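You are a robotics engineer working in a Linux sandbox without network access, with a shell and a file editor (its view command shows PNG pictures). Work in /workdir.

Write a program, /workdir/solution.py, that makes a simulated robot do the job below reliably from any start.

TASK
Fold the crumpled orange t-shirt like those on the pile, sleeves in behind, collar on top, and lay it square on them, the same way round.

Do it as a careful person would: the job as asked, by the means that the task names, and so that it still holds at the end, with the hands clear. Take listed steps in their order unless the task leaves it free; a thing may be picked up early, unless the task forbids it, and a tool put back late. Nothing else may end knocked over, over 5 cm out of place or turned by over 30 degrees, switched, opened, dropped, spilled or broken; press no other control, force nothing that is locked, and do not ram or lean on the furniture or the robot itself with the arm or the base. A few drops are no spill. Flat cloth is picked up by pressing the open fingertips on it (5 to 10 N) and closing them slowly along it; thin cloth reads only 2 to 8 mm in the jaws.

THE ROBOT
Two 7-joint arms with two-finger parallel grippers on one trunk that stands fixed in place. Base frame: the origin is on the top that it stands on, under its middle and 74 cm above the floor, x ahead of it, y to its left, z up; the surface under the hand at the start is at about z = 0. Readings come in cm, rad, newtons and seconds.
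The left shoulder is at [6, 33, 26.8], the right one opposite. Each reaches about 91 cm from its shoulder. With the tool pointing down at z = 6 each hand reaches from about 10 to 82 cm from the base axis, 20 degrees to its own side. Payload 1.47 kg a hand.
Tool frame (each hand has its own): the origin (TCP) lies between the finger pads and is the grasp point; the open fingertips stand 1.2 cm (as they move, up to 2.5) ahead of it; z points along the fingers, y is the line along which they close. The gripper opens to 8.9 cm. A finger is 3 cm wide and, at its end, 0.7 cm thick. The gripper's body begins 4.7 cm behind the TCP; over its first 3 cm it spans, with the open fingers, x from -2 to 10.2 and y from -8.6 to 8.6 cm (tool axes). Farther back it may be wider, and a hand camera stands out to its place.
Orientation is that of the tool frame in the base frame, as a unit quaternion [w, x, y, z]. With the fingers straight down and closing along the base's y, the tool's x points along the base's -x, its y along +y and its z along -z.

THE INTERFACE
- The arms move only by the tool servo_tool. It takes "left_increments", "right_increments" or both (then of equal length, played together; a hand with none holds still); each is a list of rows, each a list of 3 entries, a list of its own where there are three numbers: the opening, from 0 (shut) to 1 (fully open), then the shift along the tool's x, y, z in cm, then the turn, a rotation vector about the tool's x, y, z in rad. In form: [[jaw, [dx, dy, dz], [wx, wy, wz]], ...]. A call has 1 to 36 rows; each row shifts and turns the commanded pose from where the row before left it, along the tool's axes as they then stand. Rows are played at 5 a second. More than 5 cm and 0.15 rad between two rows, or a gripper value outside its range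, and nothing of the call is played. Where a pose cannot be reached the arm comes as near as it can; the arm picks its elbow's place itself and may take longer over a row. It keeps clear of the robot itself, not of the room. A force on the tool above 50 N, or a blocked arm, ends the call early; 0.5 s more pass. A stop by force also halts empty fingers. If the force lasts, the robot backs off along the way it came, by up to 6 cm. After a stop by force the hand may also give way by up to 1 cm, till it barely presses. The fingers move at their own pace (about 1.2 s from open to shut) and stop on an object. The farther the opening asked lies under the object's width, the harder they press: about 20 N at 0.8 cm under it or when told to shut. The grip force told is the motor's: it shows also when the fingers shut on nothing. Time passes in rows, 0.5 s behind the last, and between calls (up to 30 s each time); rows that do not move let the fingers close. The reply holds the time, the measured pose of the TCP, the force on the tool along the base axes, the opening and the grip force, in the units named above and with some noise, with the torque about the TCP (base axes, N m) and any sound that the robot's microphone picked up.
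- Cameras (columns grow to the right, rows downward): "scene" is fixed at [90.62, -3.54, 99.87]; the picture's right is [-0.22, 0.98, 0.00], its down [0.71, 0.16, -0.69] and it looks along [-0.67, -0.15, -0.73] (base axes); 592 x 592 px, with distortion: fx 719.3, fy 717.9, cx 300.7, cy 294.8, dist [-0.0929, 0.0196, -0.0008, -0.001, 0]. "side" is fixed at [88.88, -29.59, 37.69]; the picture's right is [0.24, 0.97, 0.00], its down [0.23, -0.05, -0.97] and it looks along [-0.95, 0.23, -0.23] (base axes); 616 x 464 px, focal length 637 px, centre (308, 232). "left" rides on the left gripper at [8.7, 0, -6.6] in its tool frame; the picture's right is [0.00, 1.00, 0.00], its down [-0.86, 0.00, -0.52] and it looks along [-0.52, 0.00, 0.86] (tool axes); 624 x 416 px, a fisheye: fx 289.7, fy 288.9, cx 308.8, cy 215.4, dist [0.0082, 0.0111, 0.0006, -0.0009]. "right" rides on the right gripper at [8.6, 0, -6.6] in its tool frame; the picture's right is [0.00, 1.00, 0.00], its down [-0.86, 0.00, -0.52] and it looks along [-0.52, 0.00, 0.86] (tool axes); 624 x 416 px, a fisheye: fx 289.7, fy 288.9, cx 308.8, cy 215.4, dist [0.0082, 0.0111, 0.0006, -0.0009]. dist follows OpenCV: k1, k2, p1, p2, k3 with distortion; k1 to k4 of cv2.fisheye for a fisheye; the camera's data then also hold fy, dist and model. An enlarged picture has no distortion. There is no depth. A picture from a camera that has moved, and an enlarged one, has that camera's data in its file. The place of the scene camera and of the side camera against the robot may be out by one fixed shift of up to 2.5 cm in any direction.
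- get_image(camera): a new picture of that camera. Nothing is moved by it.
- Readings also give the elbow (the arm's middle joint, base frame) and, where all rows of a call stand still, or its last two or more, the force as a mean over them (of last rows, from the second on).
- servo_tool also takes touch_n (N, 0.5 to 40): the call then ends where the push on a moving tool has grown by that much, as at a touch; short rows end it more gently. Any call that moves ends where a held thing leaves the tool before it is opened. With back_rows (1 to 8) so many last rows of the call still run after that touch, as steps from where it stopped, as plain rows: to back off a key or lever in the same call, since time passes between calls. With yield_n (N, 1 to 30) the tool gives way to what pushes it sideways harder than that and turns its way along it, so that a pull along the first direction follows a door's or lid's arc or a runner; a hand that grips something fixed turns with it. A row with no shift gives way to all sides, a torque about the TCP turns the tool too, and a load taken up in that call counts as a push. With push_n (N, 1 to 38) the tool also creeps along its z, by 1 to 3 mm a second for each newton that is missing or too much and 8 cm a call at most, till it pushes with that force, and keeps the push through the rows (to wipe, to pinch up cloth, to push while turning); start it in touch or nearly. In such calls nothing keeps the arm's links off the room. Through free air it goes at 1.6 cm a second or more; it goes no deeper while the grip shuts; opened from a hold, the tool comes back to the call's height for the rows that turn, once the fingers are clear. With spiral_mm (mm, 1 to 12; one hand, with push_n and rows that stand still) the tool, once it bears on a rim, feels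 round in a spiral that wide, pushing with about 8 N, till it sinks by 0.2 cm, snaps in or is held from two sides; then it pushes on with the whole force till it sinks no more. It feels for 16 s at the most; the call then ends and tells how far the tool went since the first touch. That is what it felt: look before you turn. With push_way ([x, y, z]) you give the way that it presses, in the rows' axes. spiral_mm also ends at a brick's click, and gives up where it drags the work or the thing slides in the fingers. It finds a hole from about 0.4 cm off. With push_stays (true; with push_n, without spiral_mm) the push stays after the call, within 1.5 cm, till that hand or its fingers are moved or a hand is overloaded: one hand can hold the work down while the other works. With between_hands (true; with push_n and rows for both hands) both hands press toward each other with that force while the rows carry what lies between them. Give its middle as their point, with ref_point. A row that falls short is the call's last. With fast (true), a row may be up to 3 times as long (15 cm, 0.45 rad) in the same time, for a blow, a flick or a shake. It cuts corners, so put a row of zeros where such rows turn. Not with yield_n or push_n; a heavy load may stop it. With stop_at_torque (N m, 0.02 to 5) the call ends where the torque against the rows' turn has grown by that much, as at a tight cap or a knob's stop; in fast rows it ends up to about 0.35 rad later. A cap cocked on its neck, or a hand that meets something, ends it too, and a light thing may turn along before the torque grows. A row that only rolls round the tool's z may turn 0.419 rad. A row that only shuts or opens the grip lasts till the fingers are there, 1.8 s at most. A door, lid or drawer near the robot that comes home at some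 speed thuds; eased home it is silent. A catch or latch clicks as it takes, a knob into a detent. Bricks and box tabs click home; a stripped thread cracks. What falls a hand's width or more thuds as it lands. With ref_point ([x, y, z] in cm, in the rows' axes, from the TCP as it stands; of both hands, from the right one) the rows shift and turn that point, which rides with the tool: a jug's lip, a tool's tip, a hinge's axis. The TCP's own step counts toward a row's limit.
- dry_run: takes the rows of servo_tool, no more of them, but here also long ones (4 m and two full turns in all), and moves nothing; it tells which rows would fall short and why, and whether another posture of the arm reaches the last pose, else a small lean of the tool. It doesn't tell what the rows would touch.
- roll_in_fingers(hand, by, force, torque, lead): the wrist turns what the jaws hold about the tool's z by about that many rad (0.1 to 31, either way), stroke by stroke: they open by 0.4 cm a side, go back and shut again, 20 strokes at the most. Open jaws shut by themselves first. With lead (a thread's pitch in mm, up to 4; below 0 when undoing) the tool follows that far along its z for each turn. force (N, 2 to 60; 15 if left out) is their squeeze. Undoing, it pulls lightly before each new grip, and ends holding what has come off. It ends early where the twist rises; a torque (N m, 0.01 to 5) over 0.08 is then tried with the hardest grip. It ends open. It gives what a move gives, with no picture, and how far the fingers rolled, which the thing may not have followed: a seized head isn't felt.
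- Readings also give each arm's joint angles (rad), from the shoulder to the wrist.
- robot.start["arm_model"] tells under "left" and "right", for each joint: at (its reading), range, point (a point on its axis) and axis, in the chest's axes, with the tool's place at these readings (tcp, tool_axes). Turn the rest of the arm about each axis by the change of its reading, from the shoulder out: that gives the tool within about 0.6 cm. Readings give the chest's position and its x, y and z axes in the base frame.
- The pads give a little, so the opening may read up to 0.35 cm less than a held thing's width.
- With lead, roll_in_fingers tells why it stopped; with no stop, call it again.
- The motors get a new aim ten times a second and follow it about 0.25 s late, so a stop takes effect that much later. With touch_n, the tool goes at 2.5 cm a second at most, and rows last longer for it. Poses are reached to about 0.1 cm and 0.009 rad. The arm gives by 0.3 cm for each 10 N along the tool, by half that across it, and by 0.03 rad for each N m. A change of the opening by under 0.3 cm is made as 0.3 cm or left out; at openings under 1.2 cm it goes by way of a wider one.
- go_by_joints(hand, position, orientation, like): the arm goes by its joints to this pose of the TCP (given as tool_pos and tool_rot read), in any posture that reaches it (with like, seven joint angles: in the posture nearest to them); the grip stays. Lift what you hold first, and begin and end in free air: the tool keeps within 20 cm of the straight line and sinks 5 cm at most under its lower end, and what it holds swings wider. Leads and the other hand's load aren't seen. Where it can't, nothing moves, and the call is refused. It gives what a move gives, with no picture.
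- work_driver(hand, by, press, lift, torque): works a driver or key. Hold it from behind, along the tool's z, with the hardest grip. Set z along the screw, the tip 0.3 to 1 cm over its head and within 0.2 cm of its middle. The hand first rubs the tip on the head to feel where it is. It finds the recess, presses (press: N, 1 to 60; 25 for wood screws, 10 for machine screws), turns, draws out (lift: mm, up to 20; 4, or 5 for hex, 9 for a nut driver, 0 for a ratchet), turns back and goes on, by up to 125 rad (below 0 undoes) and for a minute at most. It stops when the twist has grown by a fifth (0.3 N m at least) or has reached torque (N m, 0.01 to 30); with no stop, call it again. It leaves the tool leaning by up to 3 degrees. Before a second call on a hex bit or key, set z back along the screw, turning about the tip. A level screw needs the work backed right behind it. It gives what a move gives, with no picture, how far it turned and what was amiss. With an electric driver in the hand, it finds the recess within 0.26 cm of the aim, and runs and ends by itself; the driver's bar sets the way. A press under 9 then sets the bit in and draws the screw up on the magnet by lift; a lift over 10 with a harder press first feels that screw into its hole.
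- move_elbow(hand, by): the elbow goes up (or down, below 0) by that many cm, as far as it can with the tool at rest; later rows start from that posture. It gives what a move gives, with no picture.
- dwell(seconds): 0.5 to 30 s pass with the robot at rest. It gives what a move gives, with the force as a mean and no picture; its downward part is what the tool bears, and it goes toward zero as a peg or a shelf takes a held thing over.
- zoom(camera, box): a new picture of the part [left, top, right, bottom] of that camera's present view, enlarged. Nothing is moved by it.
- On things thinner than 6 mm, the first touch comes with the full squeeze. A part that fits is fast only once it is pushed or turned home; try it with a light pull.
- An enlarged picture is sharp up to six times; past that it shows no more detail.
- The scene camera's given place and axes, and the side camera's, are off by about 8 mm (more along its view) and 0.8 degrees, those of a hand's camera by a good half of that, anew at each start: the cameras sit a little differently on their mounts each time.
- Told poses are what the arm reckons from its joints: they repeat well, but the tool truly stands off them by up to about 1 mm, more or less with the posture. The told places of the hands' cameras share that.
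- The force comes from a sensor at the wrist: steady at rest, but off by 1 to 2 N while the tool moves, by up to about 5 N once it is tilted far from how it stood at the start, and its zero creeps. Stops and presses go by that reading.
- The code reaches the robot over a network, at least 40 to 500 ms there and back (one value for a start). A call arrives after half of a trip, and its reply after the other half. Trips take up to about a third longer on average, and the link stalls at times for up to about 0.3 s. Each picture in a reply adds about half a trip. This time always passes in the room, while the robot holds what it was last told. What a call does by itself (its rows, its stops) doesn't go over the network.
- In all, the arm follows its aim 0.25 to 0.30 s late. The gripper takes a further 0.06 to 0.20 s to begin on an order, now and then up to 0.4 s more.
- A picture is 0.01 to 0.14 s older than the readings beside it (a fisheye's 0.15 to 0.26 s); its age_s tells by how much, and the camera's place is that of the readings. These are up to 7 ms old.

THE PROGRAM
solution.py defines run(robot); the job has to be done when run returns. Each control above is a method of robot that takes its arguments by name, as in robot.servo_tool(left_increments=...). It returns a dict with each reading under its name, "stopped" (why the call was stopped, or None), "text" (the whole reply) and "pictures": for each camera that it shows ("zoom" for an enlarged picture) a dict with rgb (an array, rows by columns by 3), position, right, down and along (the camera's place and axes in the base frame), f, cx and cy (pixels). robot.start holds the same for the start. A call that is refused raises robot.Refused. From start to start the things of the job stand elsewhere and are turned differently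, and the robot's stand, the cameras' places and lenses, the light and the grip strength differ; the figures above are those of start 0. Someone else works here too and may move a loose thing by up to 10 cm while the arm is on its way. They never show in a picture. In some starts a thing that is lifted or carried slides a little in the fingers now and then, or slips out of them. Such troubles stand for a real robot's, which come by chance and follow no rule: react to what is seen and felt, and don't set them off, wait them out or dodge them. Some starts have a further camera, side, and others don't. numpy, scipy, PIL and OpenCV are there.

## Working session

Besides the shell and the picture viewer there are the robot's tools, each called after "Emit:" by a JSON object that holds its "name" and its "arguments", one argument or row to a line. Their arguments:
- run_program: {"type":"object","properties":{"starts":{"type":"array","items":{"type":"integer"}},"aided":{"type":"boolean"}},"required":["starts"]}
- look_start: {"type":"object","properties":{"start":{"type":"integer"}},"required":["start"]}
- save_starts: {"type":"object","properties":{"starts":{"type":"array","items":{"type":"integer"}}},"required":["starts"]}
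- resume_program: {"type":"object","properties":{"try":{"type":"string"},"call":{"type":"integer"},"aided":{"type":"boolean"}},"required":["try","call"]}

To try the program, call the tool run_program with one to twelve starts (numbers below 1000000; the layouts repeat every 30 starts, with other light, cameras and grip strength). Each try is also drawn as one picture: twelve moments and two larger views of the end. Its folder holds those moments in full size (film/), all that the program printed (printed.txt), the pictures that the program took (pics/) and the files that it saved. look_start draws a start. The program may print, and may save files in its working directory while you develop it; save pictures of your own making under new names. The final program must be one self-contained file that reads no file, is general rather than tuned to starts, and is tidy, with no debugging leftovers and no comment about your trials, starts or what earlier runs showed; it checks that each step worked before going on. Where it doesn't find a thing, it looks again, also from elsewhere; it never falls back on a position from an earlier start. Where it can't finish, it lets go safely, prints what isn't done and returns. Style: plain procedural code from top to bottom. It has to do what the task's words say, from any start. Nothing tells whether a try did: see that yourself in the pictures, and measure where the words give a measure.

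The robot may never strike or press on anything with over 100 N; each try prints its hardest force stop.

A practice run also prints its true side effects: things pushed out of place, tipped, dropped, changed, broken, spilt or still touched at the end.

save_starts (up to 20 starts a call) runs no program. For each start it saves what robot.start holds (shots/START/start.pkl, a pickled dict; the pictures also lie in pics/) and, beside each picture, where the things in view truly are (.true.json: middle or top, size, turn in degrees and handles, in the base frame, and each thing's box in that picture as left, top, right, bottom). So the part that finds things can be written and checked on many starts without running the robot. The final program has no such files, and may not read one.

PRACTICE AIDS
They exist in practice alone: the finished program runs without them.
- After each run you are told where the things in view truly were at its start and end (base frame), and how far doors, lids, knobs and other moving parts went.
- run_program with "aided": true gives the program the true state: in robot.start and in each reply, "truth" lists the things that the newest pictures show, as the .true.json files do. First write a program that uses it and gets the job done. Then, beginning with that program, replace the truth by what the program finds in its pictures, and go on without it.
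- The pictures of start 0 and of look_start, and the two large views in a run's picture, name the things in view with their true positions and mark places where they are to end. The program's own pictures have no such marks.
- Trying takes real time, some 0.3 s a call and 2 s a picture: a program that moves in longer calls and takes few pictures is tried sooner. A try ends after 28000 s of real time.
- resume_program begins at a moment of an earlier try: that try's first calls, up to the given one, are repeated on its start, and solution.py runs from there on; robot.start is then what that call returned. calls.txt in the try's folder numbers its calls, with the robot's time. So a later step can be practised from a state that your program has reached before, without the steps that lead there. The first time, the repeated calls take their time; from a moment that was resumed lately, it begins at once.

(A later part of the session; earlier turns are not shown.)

View /workdir/dev/m_scene.png

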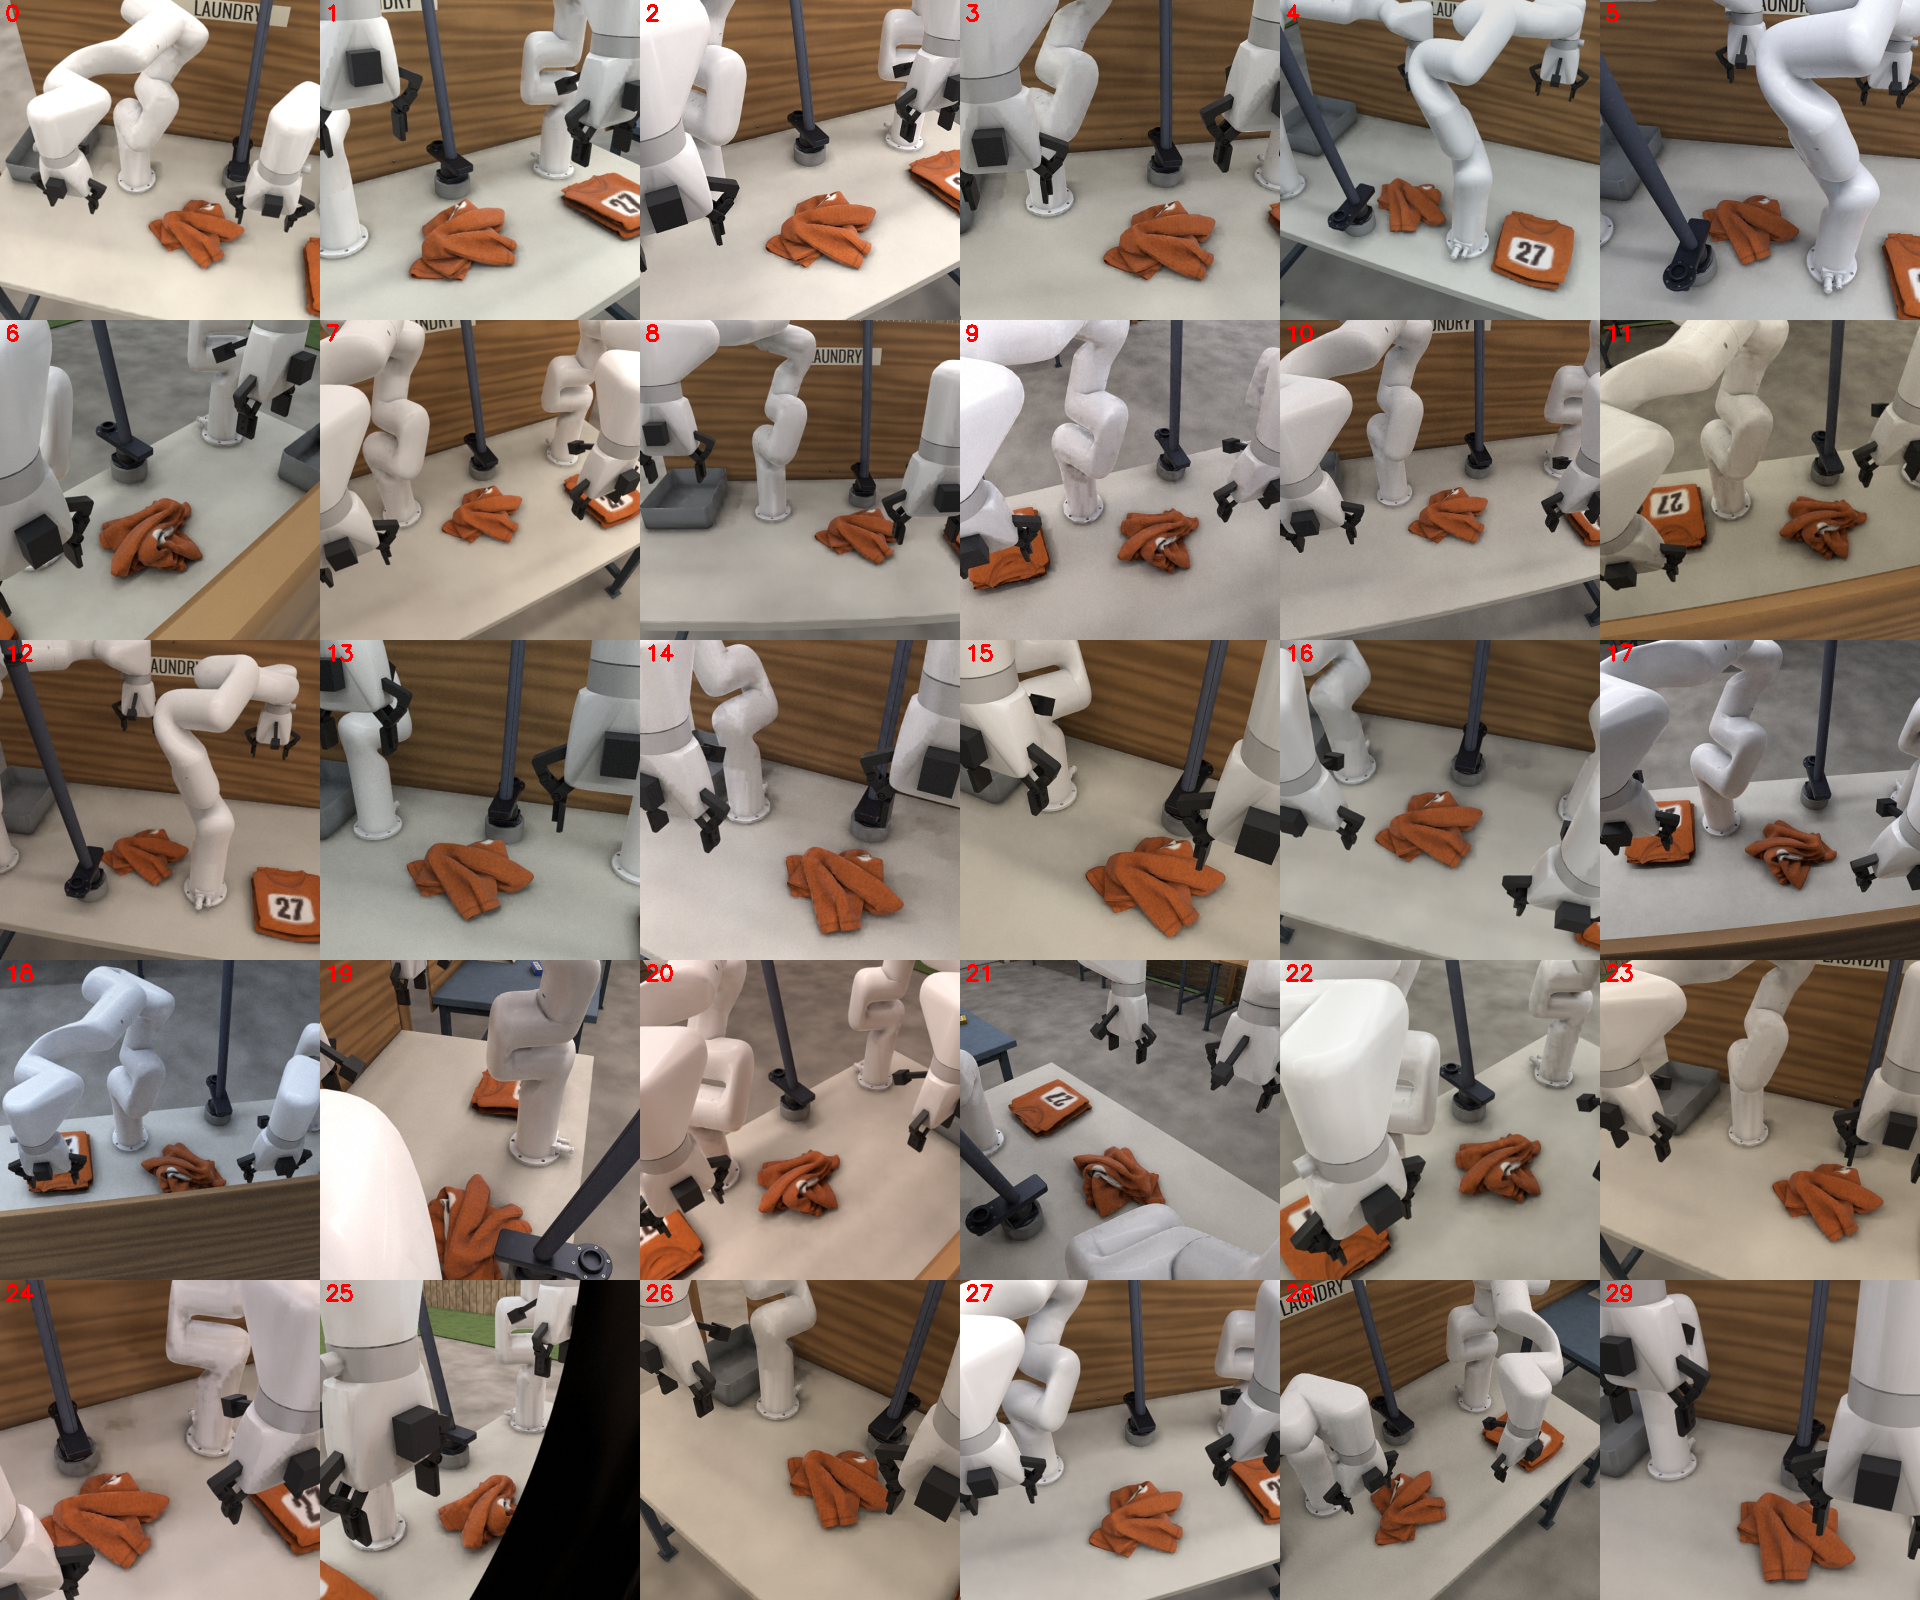

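View /workdir/dev/m_left.png

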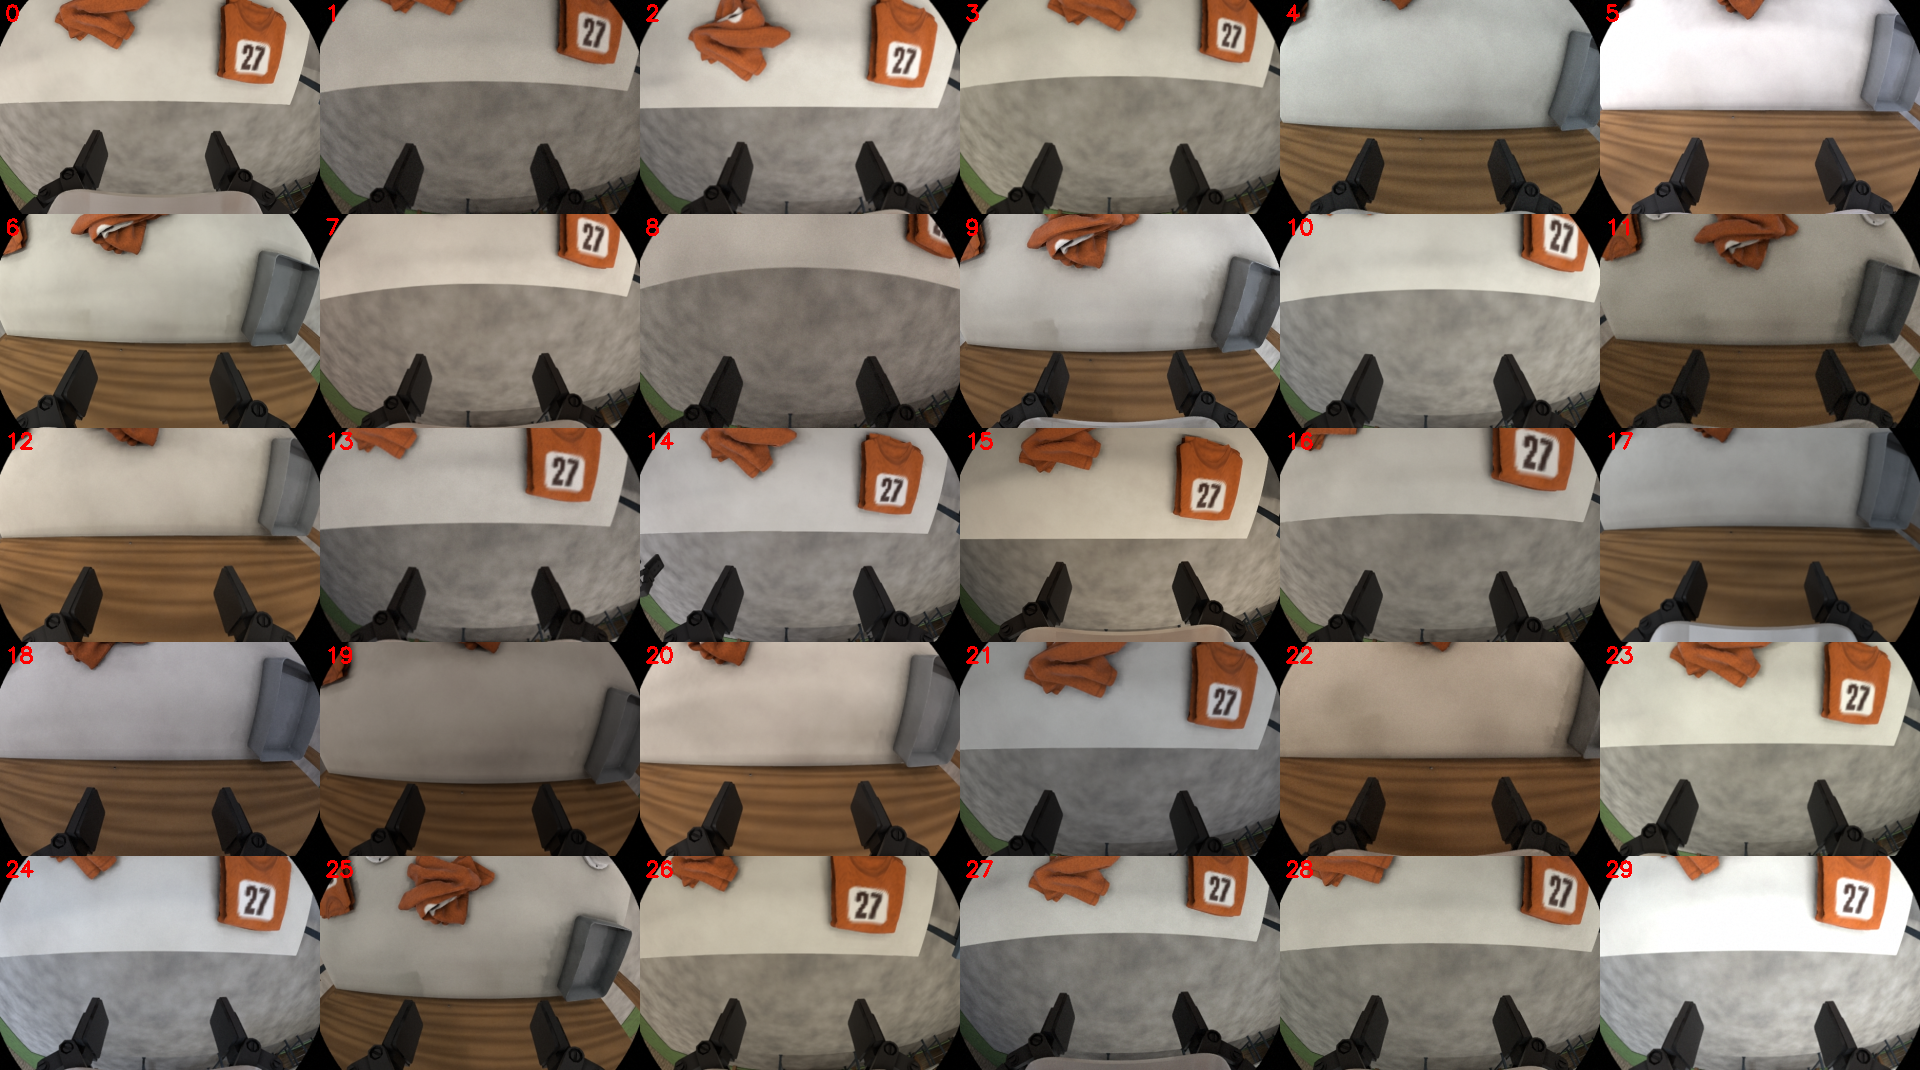

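```bash
cd /workdir; cat > dev/a.py <<'E'
import pickle, json, numpy as np, cv2
for s in range(30):
    t=[t for t in json.load(open(f'shots/{s}/pics/000_scene.true.json'))['things'] if t['name']=='orange t-shirt'][0]
    c=np.array(t['centre']); oc=np.array(t['own_corners'])-c; n=np.array(t['neck'])-c
    a=np.degrees(np.arctan2(oc[3,1],oc[3,0]))
    R=np.array([[np.cos(np.radians(-a)),-np.sin(np.radians(-a))],[np.sin(np.radians(-a)),np.cos(np.radians(-a))]])
    print(s,round(a),np.round(oc[:,:2]@R.T,1).tolist(),np.round(R@n[:2],1),t['top_z'])
ims=[]
for s,cam in [(0,'side'),(15,'scene'),(6,'scene'),(1,'scene'),(21,'scene'),(25,'side')]:
    d=pickle.load(open(f'shots/{s}/start.pkl','rb'))
    t=[t for t in json.load(open(f'shots/{s}/pics/000_{cam}.true.json'))['things'] if t['name']=='orange t-shirt']
    if not t: continue
    b=t[0]['box']; cx,cy=(b[0]+b[2])/2,(b[1]+b[3])/2; r=(b[2]-b[0])/2+10
    im=d['pictures'][cam]['rgb'][:,:,::-1]
    k=300/r
    ims.append(cv2.warpAffine(im,np.array([[k,0,300-k*cx],[0,k,250-k*cy]]),(600,500),flags=cv2.INTER_CUBIC))
while len(ims)<6: ims.append(ims[0]*0)
cv2.imwrite('dev/a.png',np.vstack([np.hstack(ims[:3]),np.hstack(ims[3:])]))
E
python3 dev/a.py
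```

```text
0 -88 [[-2.2, 5.6], [2.4, 2.8], [-3.3, -0.9], [14.6, -0.0]] [ 3.8 -4. ] 8.0
1 -81 [[-2.3, 5.5], [2.4, 2.9], [-3.4, -0.9], [14.6, -0.0]] [ 3.8 -4.1] 8.0
2 -100 [[-2.2, 5.5], [2.4, 2.9], [-3.3, -0.9], [14.6, -0.0]] [ 3.9 -4.1] 8.0
3 -81 [[-2.3, 5.6], [2.4, 2.9], [-3.4, -0.9], [14.6, 0.0]] [ 3.7 -4. ] 8.0
4 66 [[-2.3, 5.6], [2.4, 2.8], [-3.4, -1.0], [14.5, -0.0]] [ 3.8 -4. ] 8.0
5 76 [[-2.2, 5.6], [2.4, 2.9], [-3.4, -0.9], [14.6, -0.0]] [ 3.8 -4. ] 8.0
6 96 [[-2.3, 5.5], [2.3, 2.9], [-3.4, -1.0], [14.6, 0.0]] [ 3.8 -4.1] 8.0
7 -97 [[-2.2, 5.6], [2.5, 2.9], [-3.3, -0.9], [14.6, 0.0]] [ 3.8 -4. ] 8.0
8 -96 [[-2.3, 5.6], [2.4, 2.9], [-3.4, -0.9], [14.6, -0.0]] [ 3.8 -4. ] 8.0
9 98 [[-2.3, 5.6], [2.4, 2.9], [-3.4, -0.9], [14.5, 0.0]] [ 3.7 -4. ] 8.0
10 -84 [[-2.3, 5.5], [2.3, 2.9], [-3.4, -1.0], [14.6, -0.0]] [ 3.8 -4.1] 8.0
11 91 [[-2.3, 5.5], [2.4, 2.9], [-3.3, -0.9], [14.6, -0.0]] [ 3.8 -4. ] 8.0
12 98 [[-2.2, 5.6], [2.3, 2.9], [-3.4, -0.9], [14.6, 0.0]] [ 3.8 -4. ] 8.0
13 -92 [[-2.3, 5.5], [2.4, 2.8], [-3.4, -1.0], [14.6, -0.0]] [ 3.8 -4. ] 8.0
14 -102 [[-2.2, 5.6], [2.5, 2.9], [-3.4, -0.9], [14.6, -0.0]] [ 3.8 -4. ] 8.0
15 -72 [[-2.3, 5.6], [2.4, 2.9], [-3.3, -0.9], [14.6, -0.0]] [ 3.7 -4. ] 8.0
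16 -66 [[-2.3, 5.6], [2.4, 3.0], [-3.4, -0.9], [14.6, -0.0]] [ 3.8 -4. ] 8.0
17 79 [[-2.3, 5.6], [2.4, 2.8], [-3.4, -0.9], [14.6, -0.0]] [ 3.8 -4. ] 8.0
18 66 [[-2.3, 5.6], [2.4, 2.8], [-3.4, -1.0], [14.6, 0.0]] [ 3.8 -4. ] 8.0
19 93 [[-2.2, 5.5], [2.4, 2.9], [-3.3, -0.9], [14.6, -0.0]] [ 3.8 -4.1] 8.0
20 88 [[-2.3, 5.5], [2.4, 2.8], [-3.4, -0.9], [14.6, 0.0]] [ 3.8 -4. ] 8.0
21 -78 [[-2.2, 5.5], [2.4, 2.9], [-3.4, -0.9], [14.6, -0.0]] [ 3.8 -4.1] 8.0
22 83 [[-2.2, 5.6], [2.5, 2.9], [-3.3, -0.9], [14.6, -0.0]] [ 3.8 -4. ] 8.0
23 -88 [[-2.2, 5.6], [2.4, 2.9], [-3.3, -0.9], [14.6, 0.0]] [ 3.9 -4. ] 8.0
24 -106 [[-2.3, 5.5], [2.4, 2.9], [-3.4, -1.0], [14.7, -0.0]] [ 3.8 -4. ] 8.0
25 101 [[-2.2, 5.6], [2.4, 2.9], [-3.4, -1.0], [14.6, 0.0]] [ 3.8 -4. ] 8.0
26 -86 [[-2.2, 5.5], [2.4, 2.9], [-3.4, -1.0], [14.6, -0.0]] [ 3.8 -4.1] 8.0
27 -81 [[-2.3, 5.5], [2.4, 2.9], [-3.4, -0.9], [14.6, -0.0]] [ 3.8 -4.1] 8.0
28 -77 [[-2.2, 5.4], [2.4, 2.8], [-3.3, -1.0], [14.6, 0.0]] [ 3.9 -4.1] 8.0
29 -113 [[-2.3, 5.5], [2.4, 2.9], [-3.4, -0.9], [14.6, 0.0]] [ 3.8 -4. ] 8.0
```

View /workdir/dev/a.png

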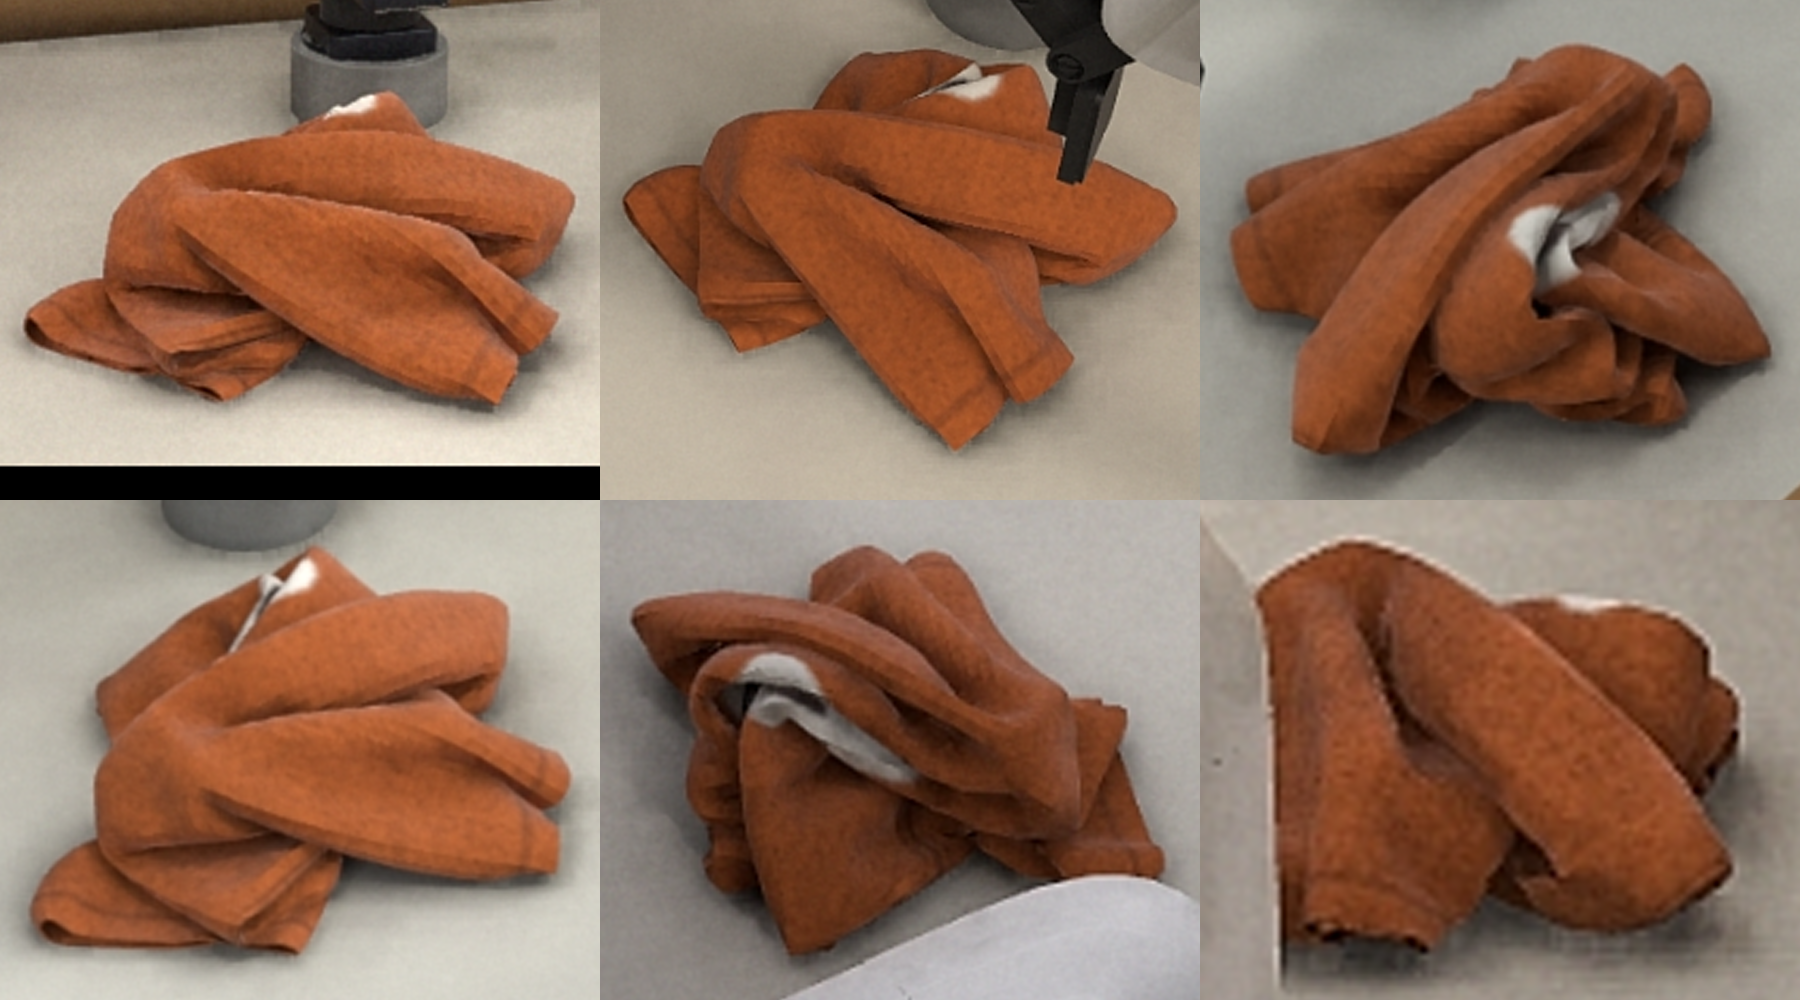

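```bash
cd /workdir; cat > dev/lib0.py <<'E'
import time
import numpy as np
import cv2
from scipy.spatial.transform import Rotation as Rot

HANDS = ("left", "right")
S = {"robot": None, "now": None, "jaw": {"left": 1.0, "right": 1.0}}


def begin(robot):
    S["robot"], S["now"] = robot, robot.start
    for h in HANDS:
        g = robot.start[h + "_finger_gap"]
        S["jaw"][h] = 0.0 if g < 1.5 else min(1.0, g / 8.88)


def pos(h):
    return np.array(S["now"][h + "_tool_pos"], float)


def rot(h):
    w, x, y, z = S["now"][h + "_tool_rot"]
    return Rot.from_quat([x, y, z, w])


def down(yaw=0.0, tilt=0.0, roll=0.0):
    """Fingers down, closing along y; tilt>0 leans the fingers away from the camera side; yaw about the vertical (deg)."""
    base = Rot.from_matrix([[-1, 0, 0], [0, 1, 0], [0, 0, -1]])
    return Rot.from_euler("z", yaw, degrees=True) * Rot.from_euler("x", roll, degrees=True) * Rot.from_euler("y", -tilt, degrees=True) * base


def rows_for(h, poses):
    p, r, rows = pos(h), rot(h), []
    for q, s, jaw in poses:
        rows.append([float(jaw), r.inv().apply(q - p).tolist(), (r.inv() * s).as_rotvec().tolist()])
        p, r = q, s
    return rows


def play(tracks, **opts):
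    n = len(next(iter(tracks.values())))
    for i in range(0, n, 36):
        args = {h + "_increments": rows_for(h, t[i:i + 36]) for h, t in tracks.items()}
        S["now"] = S["robot"].servo_tool(**args, **opts)
        for h, t in tracks.items():
            S["jaw"][h] = t[i:i + 36][-1][2]
        if S["now"]["stopped"]:
            print("stopped:", S["now"]["stopped"])
            return False
    return True


def tracks_for(legs, step=4.0, turn=0.13):
    """legs: list of {hand: (pos|None, rot|None, jaw|None)}, optional 'step', 'rows'."""
    hands = [h for h in HANDS if any(h in l for l in legs)]
    cur = {h: (pos(h), rot(h), S["jaw"][h]) for h in hands}
    out = {h: [] for h in hands}
    for leg in legs:
        goal, n = {}, leg.get("rows", 1)
        for h in hands:
            g = tuple(leg.get(h, ())) + (None,) * 3
            goal[h] = tuple(cur[h][k] if g[k] is None else g[k] for k in range(3))
            goal[h] = (np.array(goal[h][0], float),) + goal[h][1:]
            n = max(n, int(np.ceil(np.linalg.norm(goal[h][0] - cur[h][0]) / leg.get("step", step))),
                    int(np.ceil((cur[h][1].inv() * goal[h][1]).magnitude() / turn)))
        for h in hands:
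            (p, r, j), (q, s, k) = cur[h], goal[h]
            w = (r.inv() * s).as_rotvec()
            for i in range(1, n + 1):
                t = i / n
                out[h].append((p + (q - p) * t, r * Rot.from_rotvec(w * t), j + (k - j) * t if leg.get("ramp") else k))
        cur = goal
    return out


def go(*legs, step=4.0, turn=0.13, **opts):
    return play(tracks_for(legs, step, turn), **opts)


def snap(cam):
    r = S["robot"].get_image(camera=cam)
    S["last"] = r
    return r["pictures"][cam]


def status(tag=""):
    n = S["now"]
    print(tag, "t", n["time"], "real %.0f" % (time.time() - T0), *["| %s %s gap %s F %s" % (h[0], n[h + "_tool_pos"], n[h + "_finger_gap"], n[h + "_ft_force"]) for h in HANDS])


def shirt_truth(r=None):
    r = r or S.get("last")
    for t in r.get("truth", []) or []:
        if t["name"] == "orange t-shirt":
            return t

T0 = time.time()
E
cat > dev/e1.py <<'E'

def run(robot):
    begin(robot)
    print(robot.start.get("truth"))
    go({"left": ([32, 25, 45], down(0, -25)), "right": ([38, -22, 45], down(0, -25))})
    status("look"); print(S["now"]["text"]); print(list(S["now"].keys()), list(S["now"]["pictures"]))
    snap("left"); snap("right"); status("snap")
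    print(S["last"]["text"]); print(S["last"].get("truth"))
    r = robot.zoom(camera="left", box=[250, 100, 450, 300]); status("zoom")
    print({k: v for k, v in r["pictures"]["zoom"].items() if k != "rgb"}, r["pictures"]["zoom"]["rgb"].shape)
    go({"right": ([31, -7, 12], down(0), 0.6), "left": ([35, 40, 35], down(0))})
    status("above")
    go({"right": ([31, -7, 0.5],)}, step=1.0, touch_n=4)
    status("touch"); print(S["now"]["text"])
    go({"right": (None, None, 0.0), "rows": 7, "ramp": True}, {"right": (), "rows": 2}, push_n=6)
    status("shut"); print(S["now"]["text"])
    go({"right": ([31, -7, 65],)})
    status("lift"); print(S["now"]["text"])
    snap("side"); snap("scene"); print(shirt_truth())
    go({"left": ([31, 35, 35], down(-90, 50))})
    snap("left"); print(shirt_truth()); status("end")
E
cat dev/lib0.py dev/e1.py > solution.py
```

```text
(no output)
```

Emit:
{"name": "run_program", "arguments": {
  "starts": [0],
  "aided": true
}}

```text
start 0: the program ran to its end; ended at 26 s after 12 calls; force stops 0; side effects: rs shirt is still touched; picture: runs/003_start0/film.png
truly, at the start (base frame, cm): orange t-shirt middle [22.5, -9.4, 2.6], its own corners (two of the hem, then the upper outer ends) [[28.0, -7.0, 0.6], [25.4, -11.7, 0.2], [21.5, -6.1, 0.1], [22.9, -24.0, 0.7]], the middle of its top edge [18.6, -13.3, 0.2], 21% lying open; folded orange t-shirt middle [30.7, 32.1, 3.1], turned 91.0 degrees; folded orange t-shirt middle [31.0, 31.7, 1.0], turned 89.0 degrees
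truly, at the end (base frame, cm): orange t-shirt middle [22.8, -9.2, 3.1], its own corners (two of the hem, then the upper outer ends) [[27.4, -7.0, 5.9], [25.5, -11.5, 0.2], [21.5, -6.1, 0.1], [23.9, -23.8, 0.6]], the middle of its top edge [18.6, -13.3, 0.2], 19% lying open; folded orange t-shirt middle [30.7, 32.1, 3.1], turned 91.0 degrees; folded orange t-shirt middle [31.0, 31.7, 1.0], turned 89.0 degrees
rce: [0.0, -0.1, 0.1]
left_mean force: [0.02, -0.13, 0.08]
left_moment: [0.01, 0.01, 0.01]
left_finger_gap: 8.88
left_grip_force: 0.0
left_joint angles: [0.604, -0.75, -0.539, 2.206, -0.358, 1.616, -2.965]
left_elbow: [-6.2, 44.69, 51.31]
right_tool_pos: [31.01, -6.99, 3.0]
right_tool_rot: [-0.009, -0.001, 1.0, 0.005]
right_ft_force: [-0.3, 0.5, 7.1]
right_mean force: [0.39, 0.62, 6.62]
right_moment: [0.01, 0.11, 0.02]
right_finger_gap: 0.97
right_grip_force: 19.2
right_joint angles: [-0.784, -1.141, 1.621, 2.52, 1.358, 1.213, 3.03]
right_elbow: [-9.28, -10.4, 38.81]
right joints allow a turn about the tool's z of: [0.0, -6.283]
chest position: [0.0, 0.0, 26.81]
chest axes: [[1.0, 0.0, 0.0001], [0.0, 1.0, 0.0], [-0.0001, 0.0, 1.0]]
lift t 18.6 real 127 | l [35.02, 40.04, 35.13] gap 8.88 F [0.0, -0.1, 0.1] | r [31.0, -7.07, 7.87] gap 0.97 F [0.2, 0.3, -0.5]
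time: 18.6
left_tool_pos: [35.02, 40.04, 35.13]
left_tool_rot: [-0.003, 0.001, 1.0, 0.001]
left_ft_force: [0.0, -0.1, 0.1]
left_moment: [0.02, -0.01, 0.01]
left_finger_gap: 8.88
left_grip_force: 0.0
left_joint angles: [0.606, -0.75, -0.539, 2.204, -0.358, 1.616, -2.965]
left_elbow: [-6.2, 44.69, 51.31]
right_tool_pos: [31.0, -7.07, 7.87]
right_tool_rot: [-0.009, 0.0, 1.0, 0.003]
right_ft_force: [0.2, 0.3, -0.5]
right_moment: [-0.07, 0.02, 0.02]
right_finger_gap: 0.97
right_grip_force: 18.5
right_joint angles: [-0.733, -1.187, 1.45, 2.508, 1.25, 1.349, 3.058]
right_elbow: [-10.5, -11.1, 38.42]
right hand out of reach, approached as far as the arm can: row 2 (row 2: the arm would meet the robot's body; short by 2.7 cm and 0.0 rad)
right joints allow a turn about the tool's z of: [0.0, -6.283]
chest position: [0.0, 0.0, 26.81]
chest axes: [[1.0, 0.0, 0.0], [0.0, 1.0, 0.0], [0.0, 0.0, 1.0]]
{'name': 'orange t-shirt', 'centre': [22.8, -9.2, 3.2], 'corners': [[21.7, 4.1, 3.0], [11.1, -13.1, 0.3], [25.0, -24.0, 0.7], [34.4, -5.7, 5.8]], 'top_z': 8.5, 'own_corners': [[27.3, -7.0, 5.9], [25.5, -11.5, 0.2], [21.5, -6.1, 0.1], [23.8, -23.8, 0.6]], 'lies_open': 0.19, 'neck': [18.6, -13.3, 0.2]}
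{'name': 'orange t-shirt', 'centre': [22.8, -9.2, 3.1], 'corners': [[21.7, 4.1, 3.0], [11.1, -13.1, 0.3], [25.1, -24.0, 0.7], [34.4, -5.7, 5.8]], 'top_z': 8.5, 'own_corners': [[27.4, -7.0, 5.9], [25.5, -11.5, 0.2], [21.5, -6.1, 0.1], [23.9, -23.8, 0.6]], 'lies_open': 0.19, 'neck': [18.6, -13.3, 0.2]}
end t 25.2 real 212 | l [31.23, 35.34, 35.09] gap 8.88 F [0.0, -0.3, 0.1] | r [30.99, -6.98, 7.85] gap 0.97 F [0.1, 0.0, -0.5]
```

```bash
cd /workdir; ls -R runs/003_start0; cat runs/003_start0/calls.txt; cut -c1-400 runs/003_start0/printed.txt | head -90
```

```text
runs/003_start0:
calls.txt
film
film.png
pics
printed.txt
solution.py

runs/003_start0/film:
00_0s.png
01_7s.png
02_7s.png
03_13s.png
04_13s.png
05_19s.png
06_19s.png
07_20s.png
08_20s.png
09_25s.png
10_25s.png
11_26s.png

runs/003_start0/pics:
000_left.json
000_left.png
000_right.json
000_right.png
000_scene.json
000_scene.png
000_side.json
000_side.png
002_left.json
002_left.png
003_right.json
003_right.png
004_zoom.json
004_zoom.png
012_side.json
012_side.png
013_scene.json
013_scene.png
016_left.json
016_left.png
1 2.2 s servo_tool
2 2.7 s get_image
3 3.3 s get_image
4 3.9 s zoom
5 7.1 s servo_tool
6 12.6 s servo_tool
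7 17.2 s servo_tool
8 18.6 s servo_tool
9 18.9 s get_image
10 19.6 s get_image
11 25.2 s servo_tool
12 25.7 s get_image
[{'name': 'orange t-shirt', 'centre': [22.5, -9.4, 2.6], 'corners': [[21.6, 3.9, 3.0], [11.1, -13.1, 0.3], [24.1, -24.3, 0.8], [34.9, -5.8, 0.6]], 'top_z': 8.0, 'own_corners': [[28.0, -7.0, 0.6], [25.4, -11.7, 0.2], [21.5, -6.1, 0.1], [22.9, -24.0, 0.7]], 'lies_open': 0.21, 'neck': [18.6, -13.3, 0.2]}, {'name': 'folded orange t-shirt', 'centre': [30.7, 32.1, 3.1], 'size': [21.5, 24.4, 2.1], 'yaw':
look t 2.2 real 4 | l [31.94, 24.93, 44.95] gap 8.88 F [0.3, 0.1, -0.2] | r [38.04, -22.0, 45.0] gap 8.88 F [0.4, -0.2, -0.5]
time: 2.2
left_tool_pos: [31.94, 24.93, 44.95]
left_tool_rot: [-0.213, -0.002, 0.977, -0.003]
left_ft_force: [0.3, 0.1, -0.2]
left_moment: [-0.02, 0.06, 0.0]
left_finger_gap: 8.88
left_grip_force: 0.0
left_joint angles: [0.433, -0.253, -0.185, 1.634, 0.086, 2.169, -2.841]
left_elbow: [4.31, 34.9, 56.5]
right_tool_pos: [38.04, -22.0, 45.0]
right_tool_rot: [-0.215, 0.001, 0.977, -0.002]
right_ft_force: [0.4, -0.2, -0.5]
right_moment: [0.03, 0.08, -0.01]
right_finger_gap: 8.88
right_grip_force: 0.1
right_joint angles: [-1.518, -0.417, 1.335, 1.36, 0.377, 2.29, 3.044]
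right_elbow: [10.51, -21.99, 54.09]
left joints allow a turn about the tool's z of: [0.175, -6.109]
right joints allow a turn about the tool's z of: [0.698, -6.283]
chest position: [0.0, 0.0, 26.81]
chest axes: [[1.0, 0.0, 0.0], [0.0, 1.0, 0.0], [0.0, 0.0, 1.0]]
['stopped', 'text', 'time', 'left_tool_pos', 'left_tool_rot', 'left_ft_force', 'left_moment', 'left_finger_gap', 'left_grip_force', 'left_joint angles', 'left_elbow', 'right_tool_pos', 'right_tool_rot', 'right_ft_force', 'right_moment', 'right_finger_gap', 'right_grip_force', 'right_joint angles', 'right_elbow', "left joints allow a turn about the tool's z of", "right joints allow a turn about the
snap t 2.2 real 9 | l [31.94, 24.93, 44.95] gap 8.88 F [0.3, 0.1, -0.2] | r [38.04, -22.0, 45.0] gap 8.88 F [0.4, -0.2, -0.5]
taken
[{'name': 'orange t-shirt', 'centre': [22.5, -9.4, 2.6], 'corners': [[21.6, 3.9, 3.0], [11.1, -13.1, 0.3], [24.1, -24.3, 0.8], [34.9, -5.8, 0.6]], 'top_z': 8.0, 'own_corners': [[28.0, -7.0, 0.6], [25.4, -11.7, 0.2], [21.5, -6.1, 0.1], [22.9, -24.0, 0.7]], 'lies_open': 0.21, 'neck': [18.6, -13.3, 0.2]}, {'name': 'folded orange t-shirt', 'centre': [30.7, 32.1, 3.1], 'size': [21.5, 24.4, 2.1], 'yaw':
zoom t 2.2 real 11 | l [31.94, 24.93, 44.95] gap 8.88 F [0.3, 0.1, -0.2] | r [38.04, -22.0, 45.0] gap 8.88 F [0.4, -0.2, -0.5]
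{'position': array([26.77, 24.88, 54.7 ]), 'right': array([-0.0033,  1.    , -0.0048]), 'down': array([0.994 , 0.0037, 0.1101]), 'along': array([ 0.1101, -0.0045, -0.994 ]), 'f': 793.1, 'cx': 175.8, 'cy': 364.1, 'age_s': 0.251} (624, 624, 3)
above t 7.1 real 17 | l [35.02, 40.04, 35.1] gap 8.88 F [-0.1, 0.1, -0.1] | r [31.06, -7.41, 13.17] gap 5.28 F [0.1, 0.0, -0.3]
stopped: stopped in row 12 (right hand): the force on the tool changed by as much as was asked; the commanded pose now lies on the row's line, as far along as the tool got
touch t 12.6 real 48 | l [35.02, 40.05, 35.13] gap 8.88 F [0.0, 0.0, 0.1] | r [31.07, -7.06, 2.84] gap 5.32 F [0.2, 0.1, 2.1]
time: 12.6
left_tool_pos: [35.02, 40.05, 35.13]
left_tool_rot: [-0.003, 0.001, 1.0, 0.001]
left_ft_force: [0.0, 0.0, 0.1]
left_moment: [0.0, 0.0, 0.01]
left_finger_gap: 8.88
left_grip_force: 0.1
left_joint angles: [0.604, -0.75, -0.539, 2.204, -0.358, 1.616, -2.965]
left_elbow: [-6.2, 44.69, 51.31]
right_tool_pos: [31.07, -7.06, 2.84]
right_tool_rot: [-0.01, 0.0, 1.0, 0.001]
right_ft_force: [0.2, 0.1, 2.1]
right_moment: [0.02, 0.02, 0.0]
right_finger_gap: 5.32
right_grip_force: 0.1
right_joint angles: [-0.791, -1.147, 1.628, 2.515, 1.356, 1.216, 3.032]
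right_elbow: [-9.22, -10.21, 38.6]
right joints allow a turn about the tool's z of: [0.0, -6.283]
chest position: [0.0, 0.0, 26.81]
chest axes: [[1.0, 0.0, 0.0], [0.0, 1.0, 0.0], [0.0, 0.0, 1.0]]
stopped in row 12 (right hand): the force on the tool changed by as much as was asked; the commanded pose now lies on the row's line, as far along as the tool got
shut t 17.2 real 107 | l [35.02, 40.05, 35.13] gap 8.88 F [0.0, -0.1, 0.1] | r [31.01, -6.99, 3.0] gap 0.97 F [-0.3, 0.5, 7.1]
time: 17.2
left_tool_pos: [35.02, 40.05, 35.13]
left_tool_rot: [-0.003, 0.001, 1.0, 0.001]
left_ft_force: [0.0, -0.1, 0.1]
left_mean force: [0.02, -0.13, 0.08]
left_moment: [0.01, 0.01, 0.01]
left_finger_gap: 8.88
left_grip_force: 0.0
left_joint angles: [0.604, -0.75, -0.539, 2.206, -0.358, 1.616, -2.965]
left_elbow: [-6.2, 44.69, 51.31]
right_tool_pos: [31.01, -6.99, 3.0]
right_tool_rot: [-0.009, -0.001, 1.0, 0.005]
right_ft_force: [-0.3, 0.5, 7.1]
right_mean force: [0.39, 0.62, 6.62]
right_moment: [0.01, 0.11, 0.02]
right_finger_gap: 0.97
right_grip_force: 19.2
right_joint angles: [-0.784, -1.141, 1.621, 2.52, 1.358, 1.213, 3.03]
right_elbow: [-9.28, -10.4, 38.81]
right joints allow a turn about the tool's z of: [0.0, -6.283]
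chest position: [0.0, 0.0, 26.81]
chest axes: [[1.0, 0.0, 0.0001], [0.0, 1.0, 0.0], [-0.0001, 0.0, 1.0]]
lift t 18.6 real 127 | l [35.02, 40.04, 35.13] gap 8.88 F [0.0, -0.1, 0.1] | r [31.0, -7.07, 7.87] gap 0.97 F [0.2, 0.3, -0.5]
time: 18.6
left_tool_pos: [35.02, 40.04, 35.13]
left_tool_rot: [-0.003, 0.001, 1.0, 0.001]
left_ft_force: [0.0, -0.1, 0.1]
left_moment: [0.02, -0.01, 0.01]
left_finger_gap: 8.88
left_grip_force: 0.0
left_joint angles: [0.606, -0.75, -0.539, 2.204, -0.358, 1.616, -2.965]
left_elbow: [-6.2, 44.69, 51.31]
right_tool_pos: [31.0, -7.07, 7.87]
right_tool_rot: [-0.009, 0.0, 1.0, 0.003]
right_ft_force: [0.2, 0.3, -0.5]
right_moment: [-0.07, 0.02, 0.02]
```

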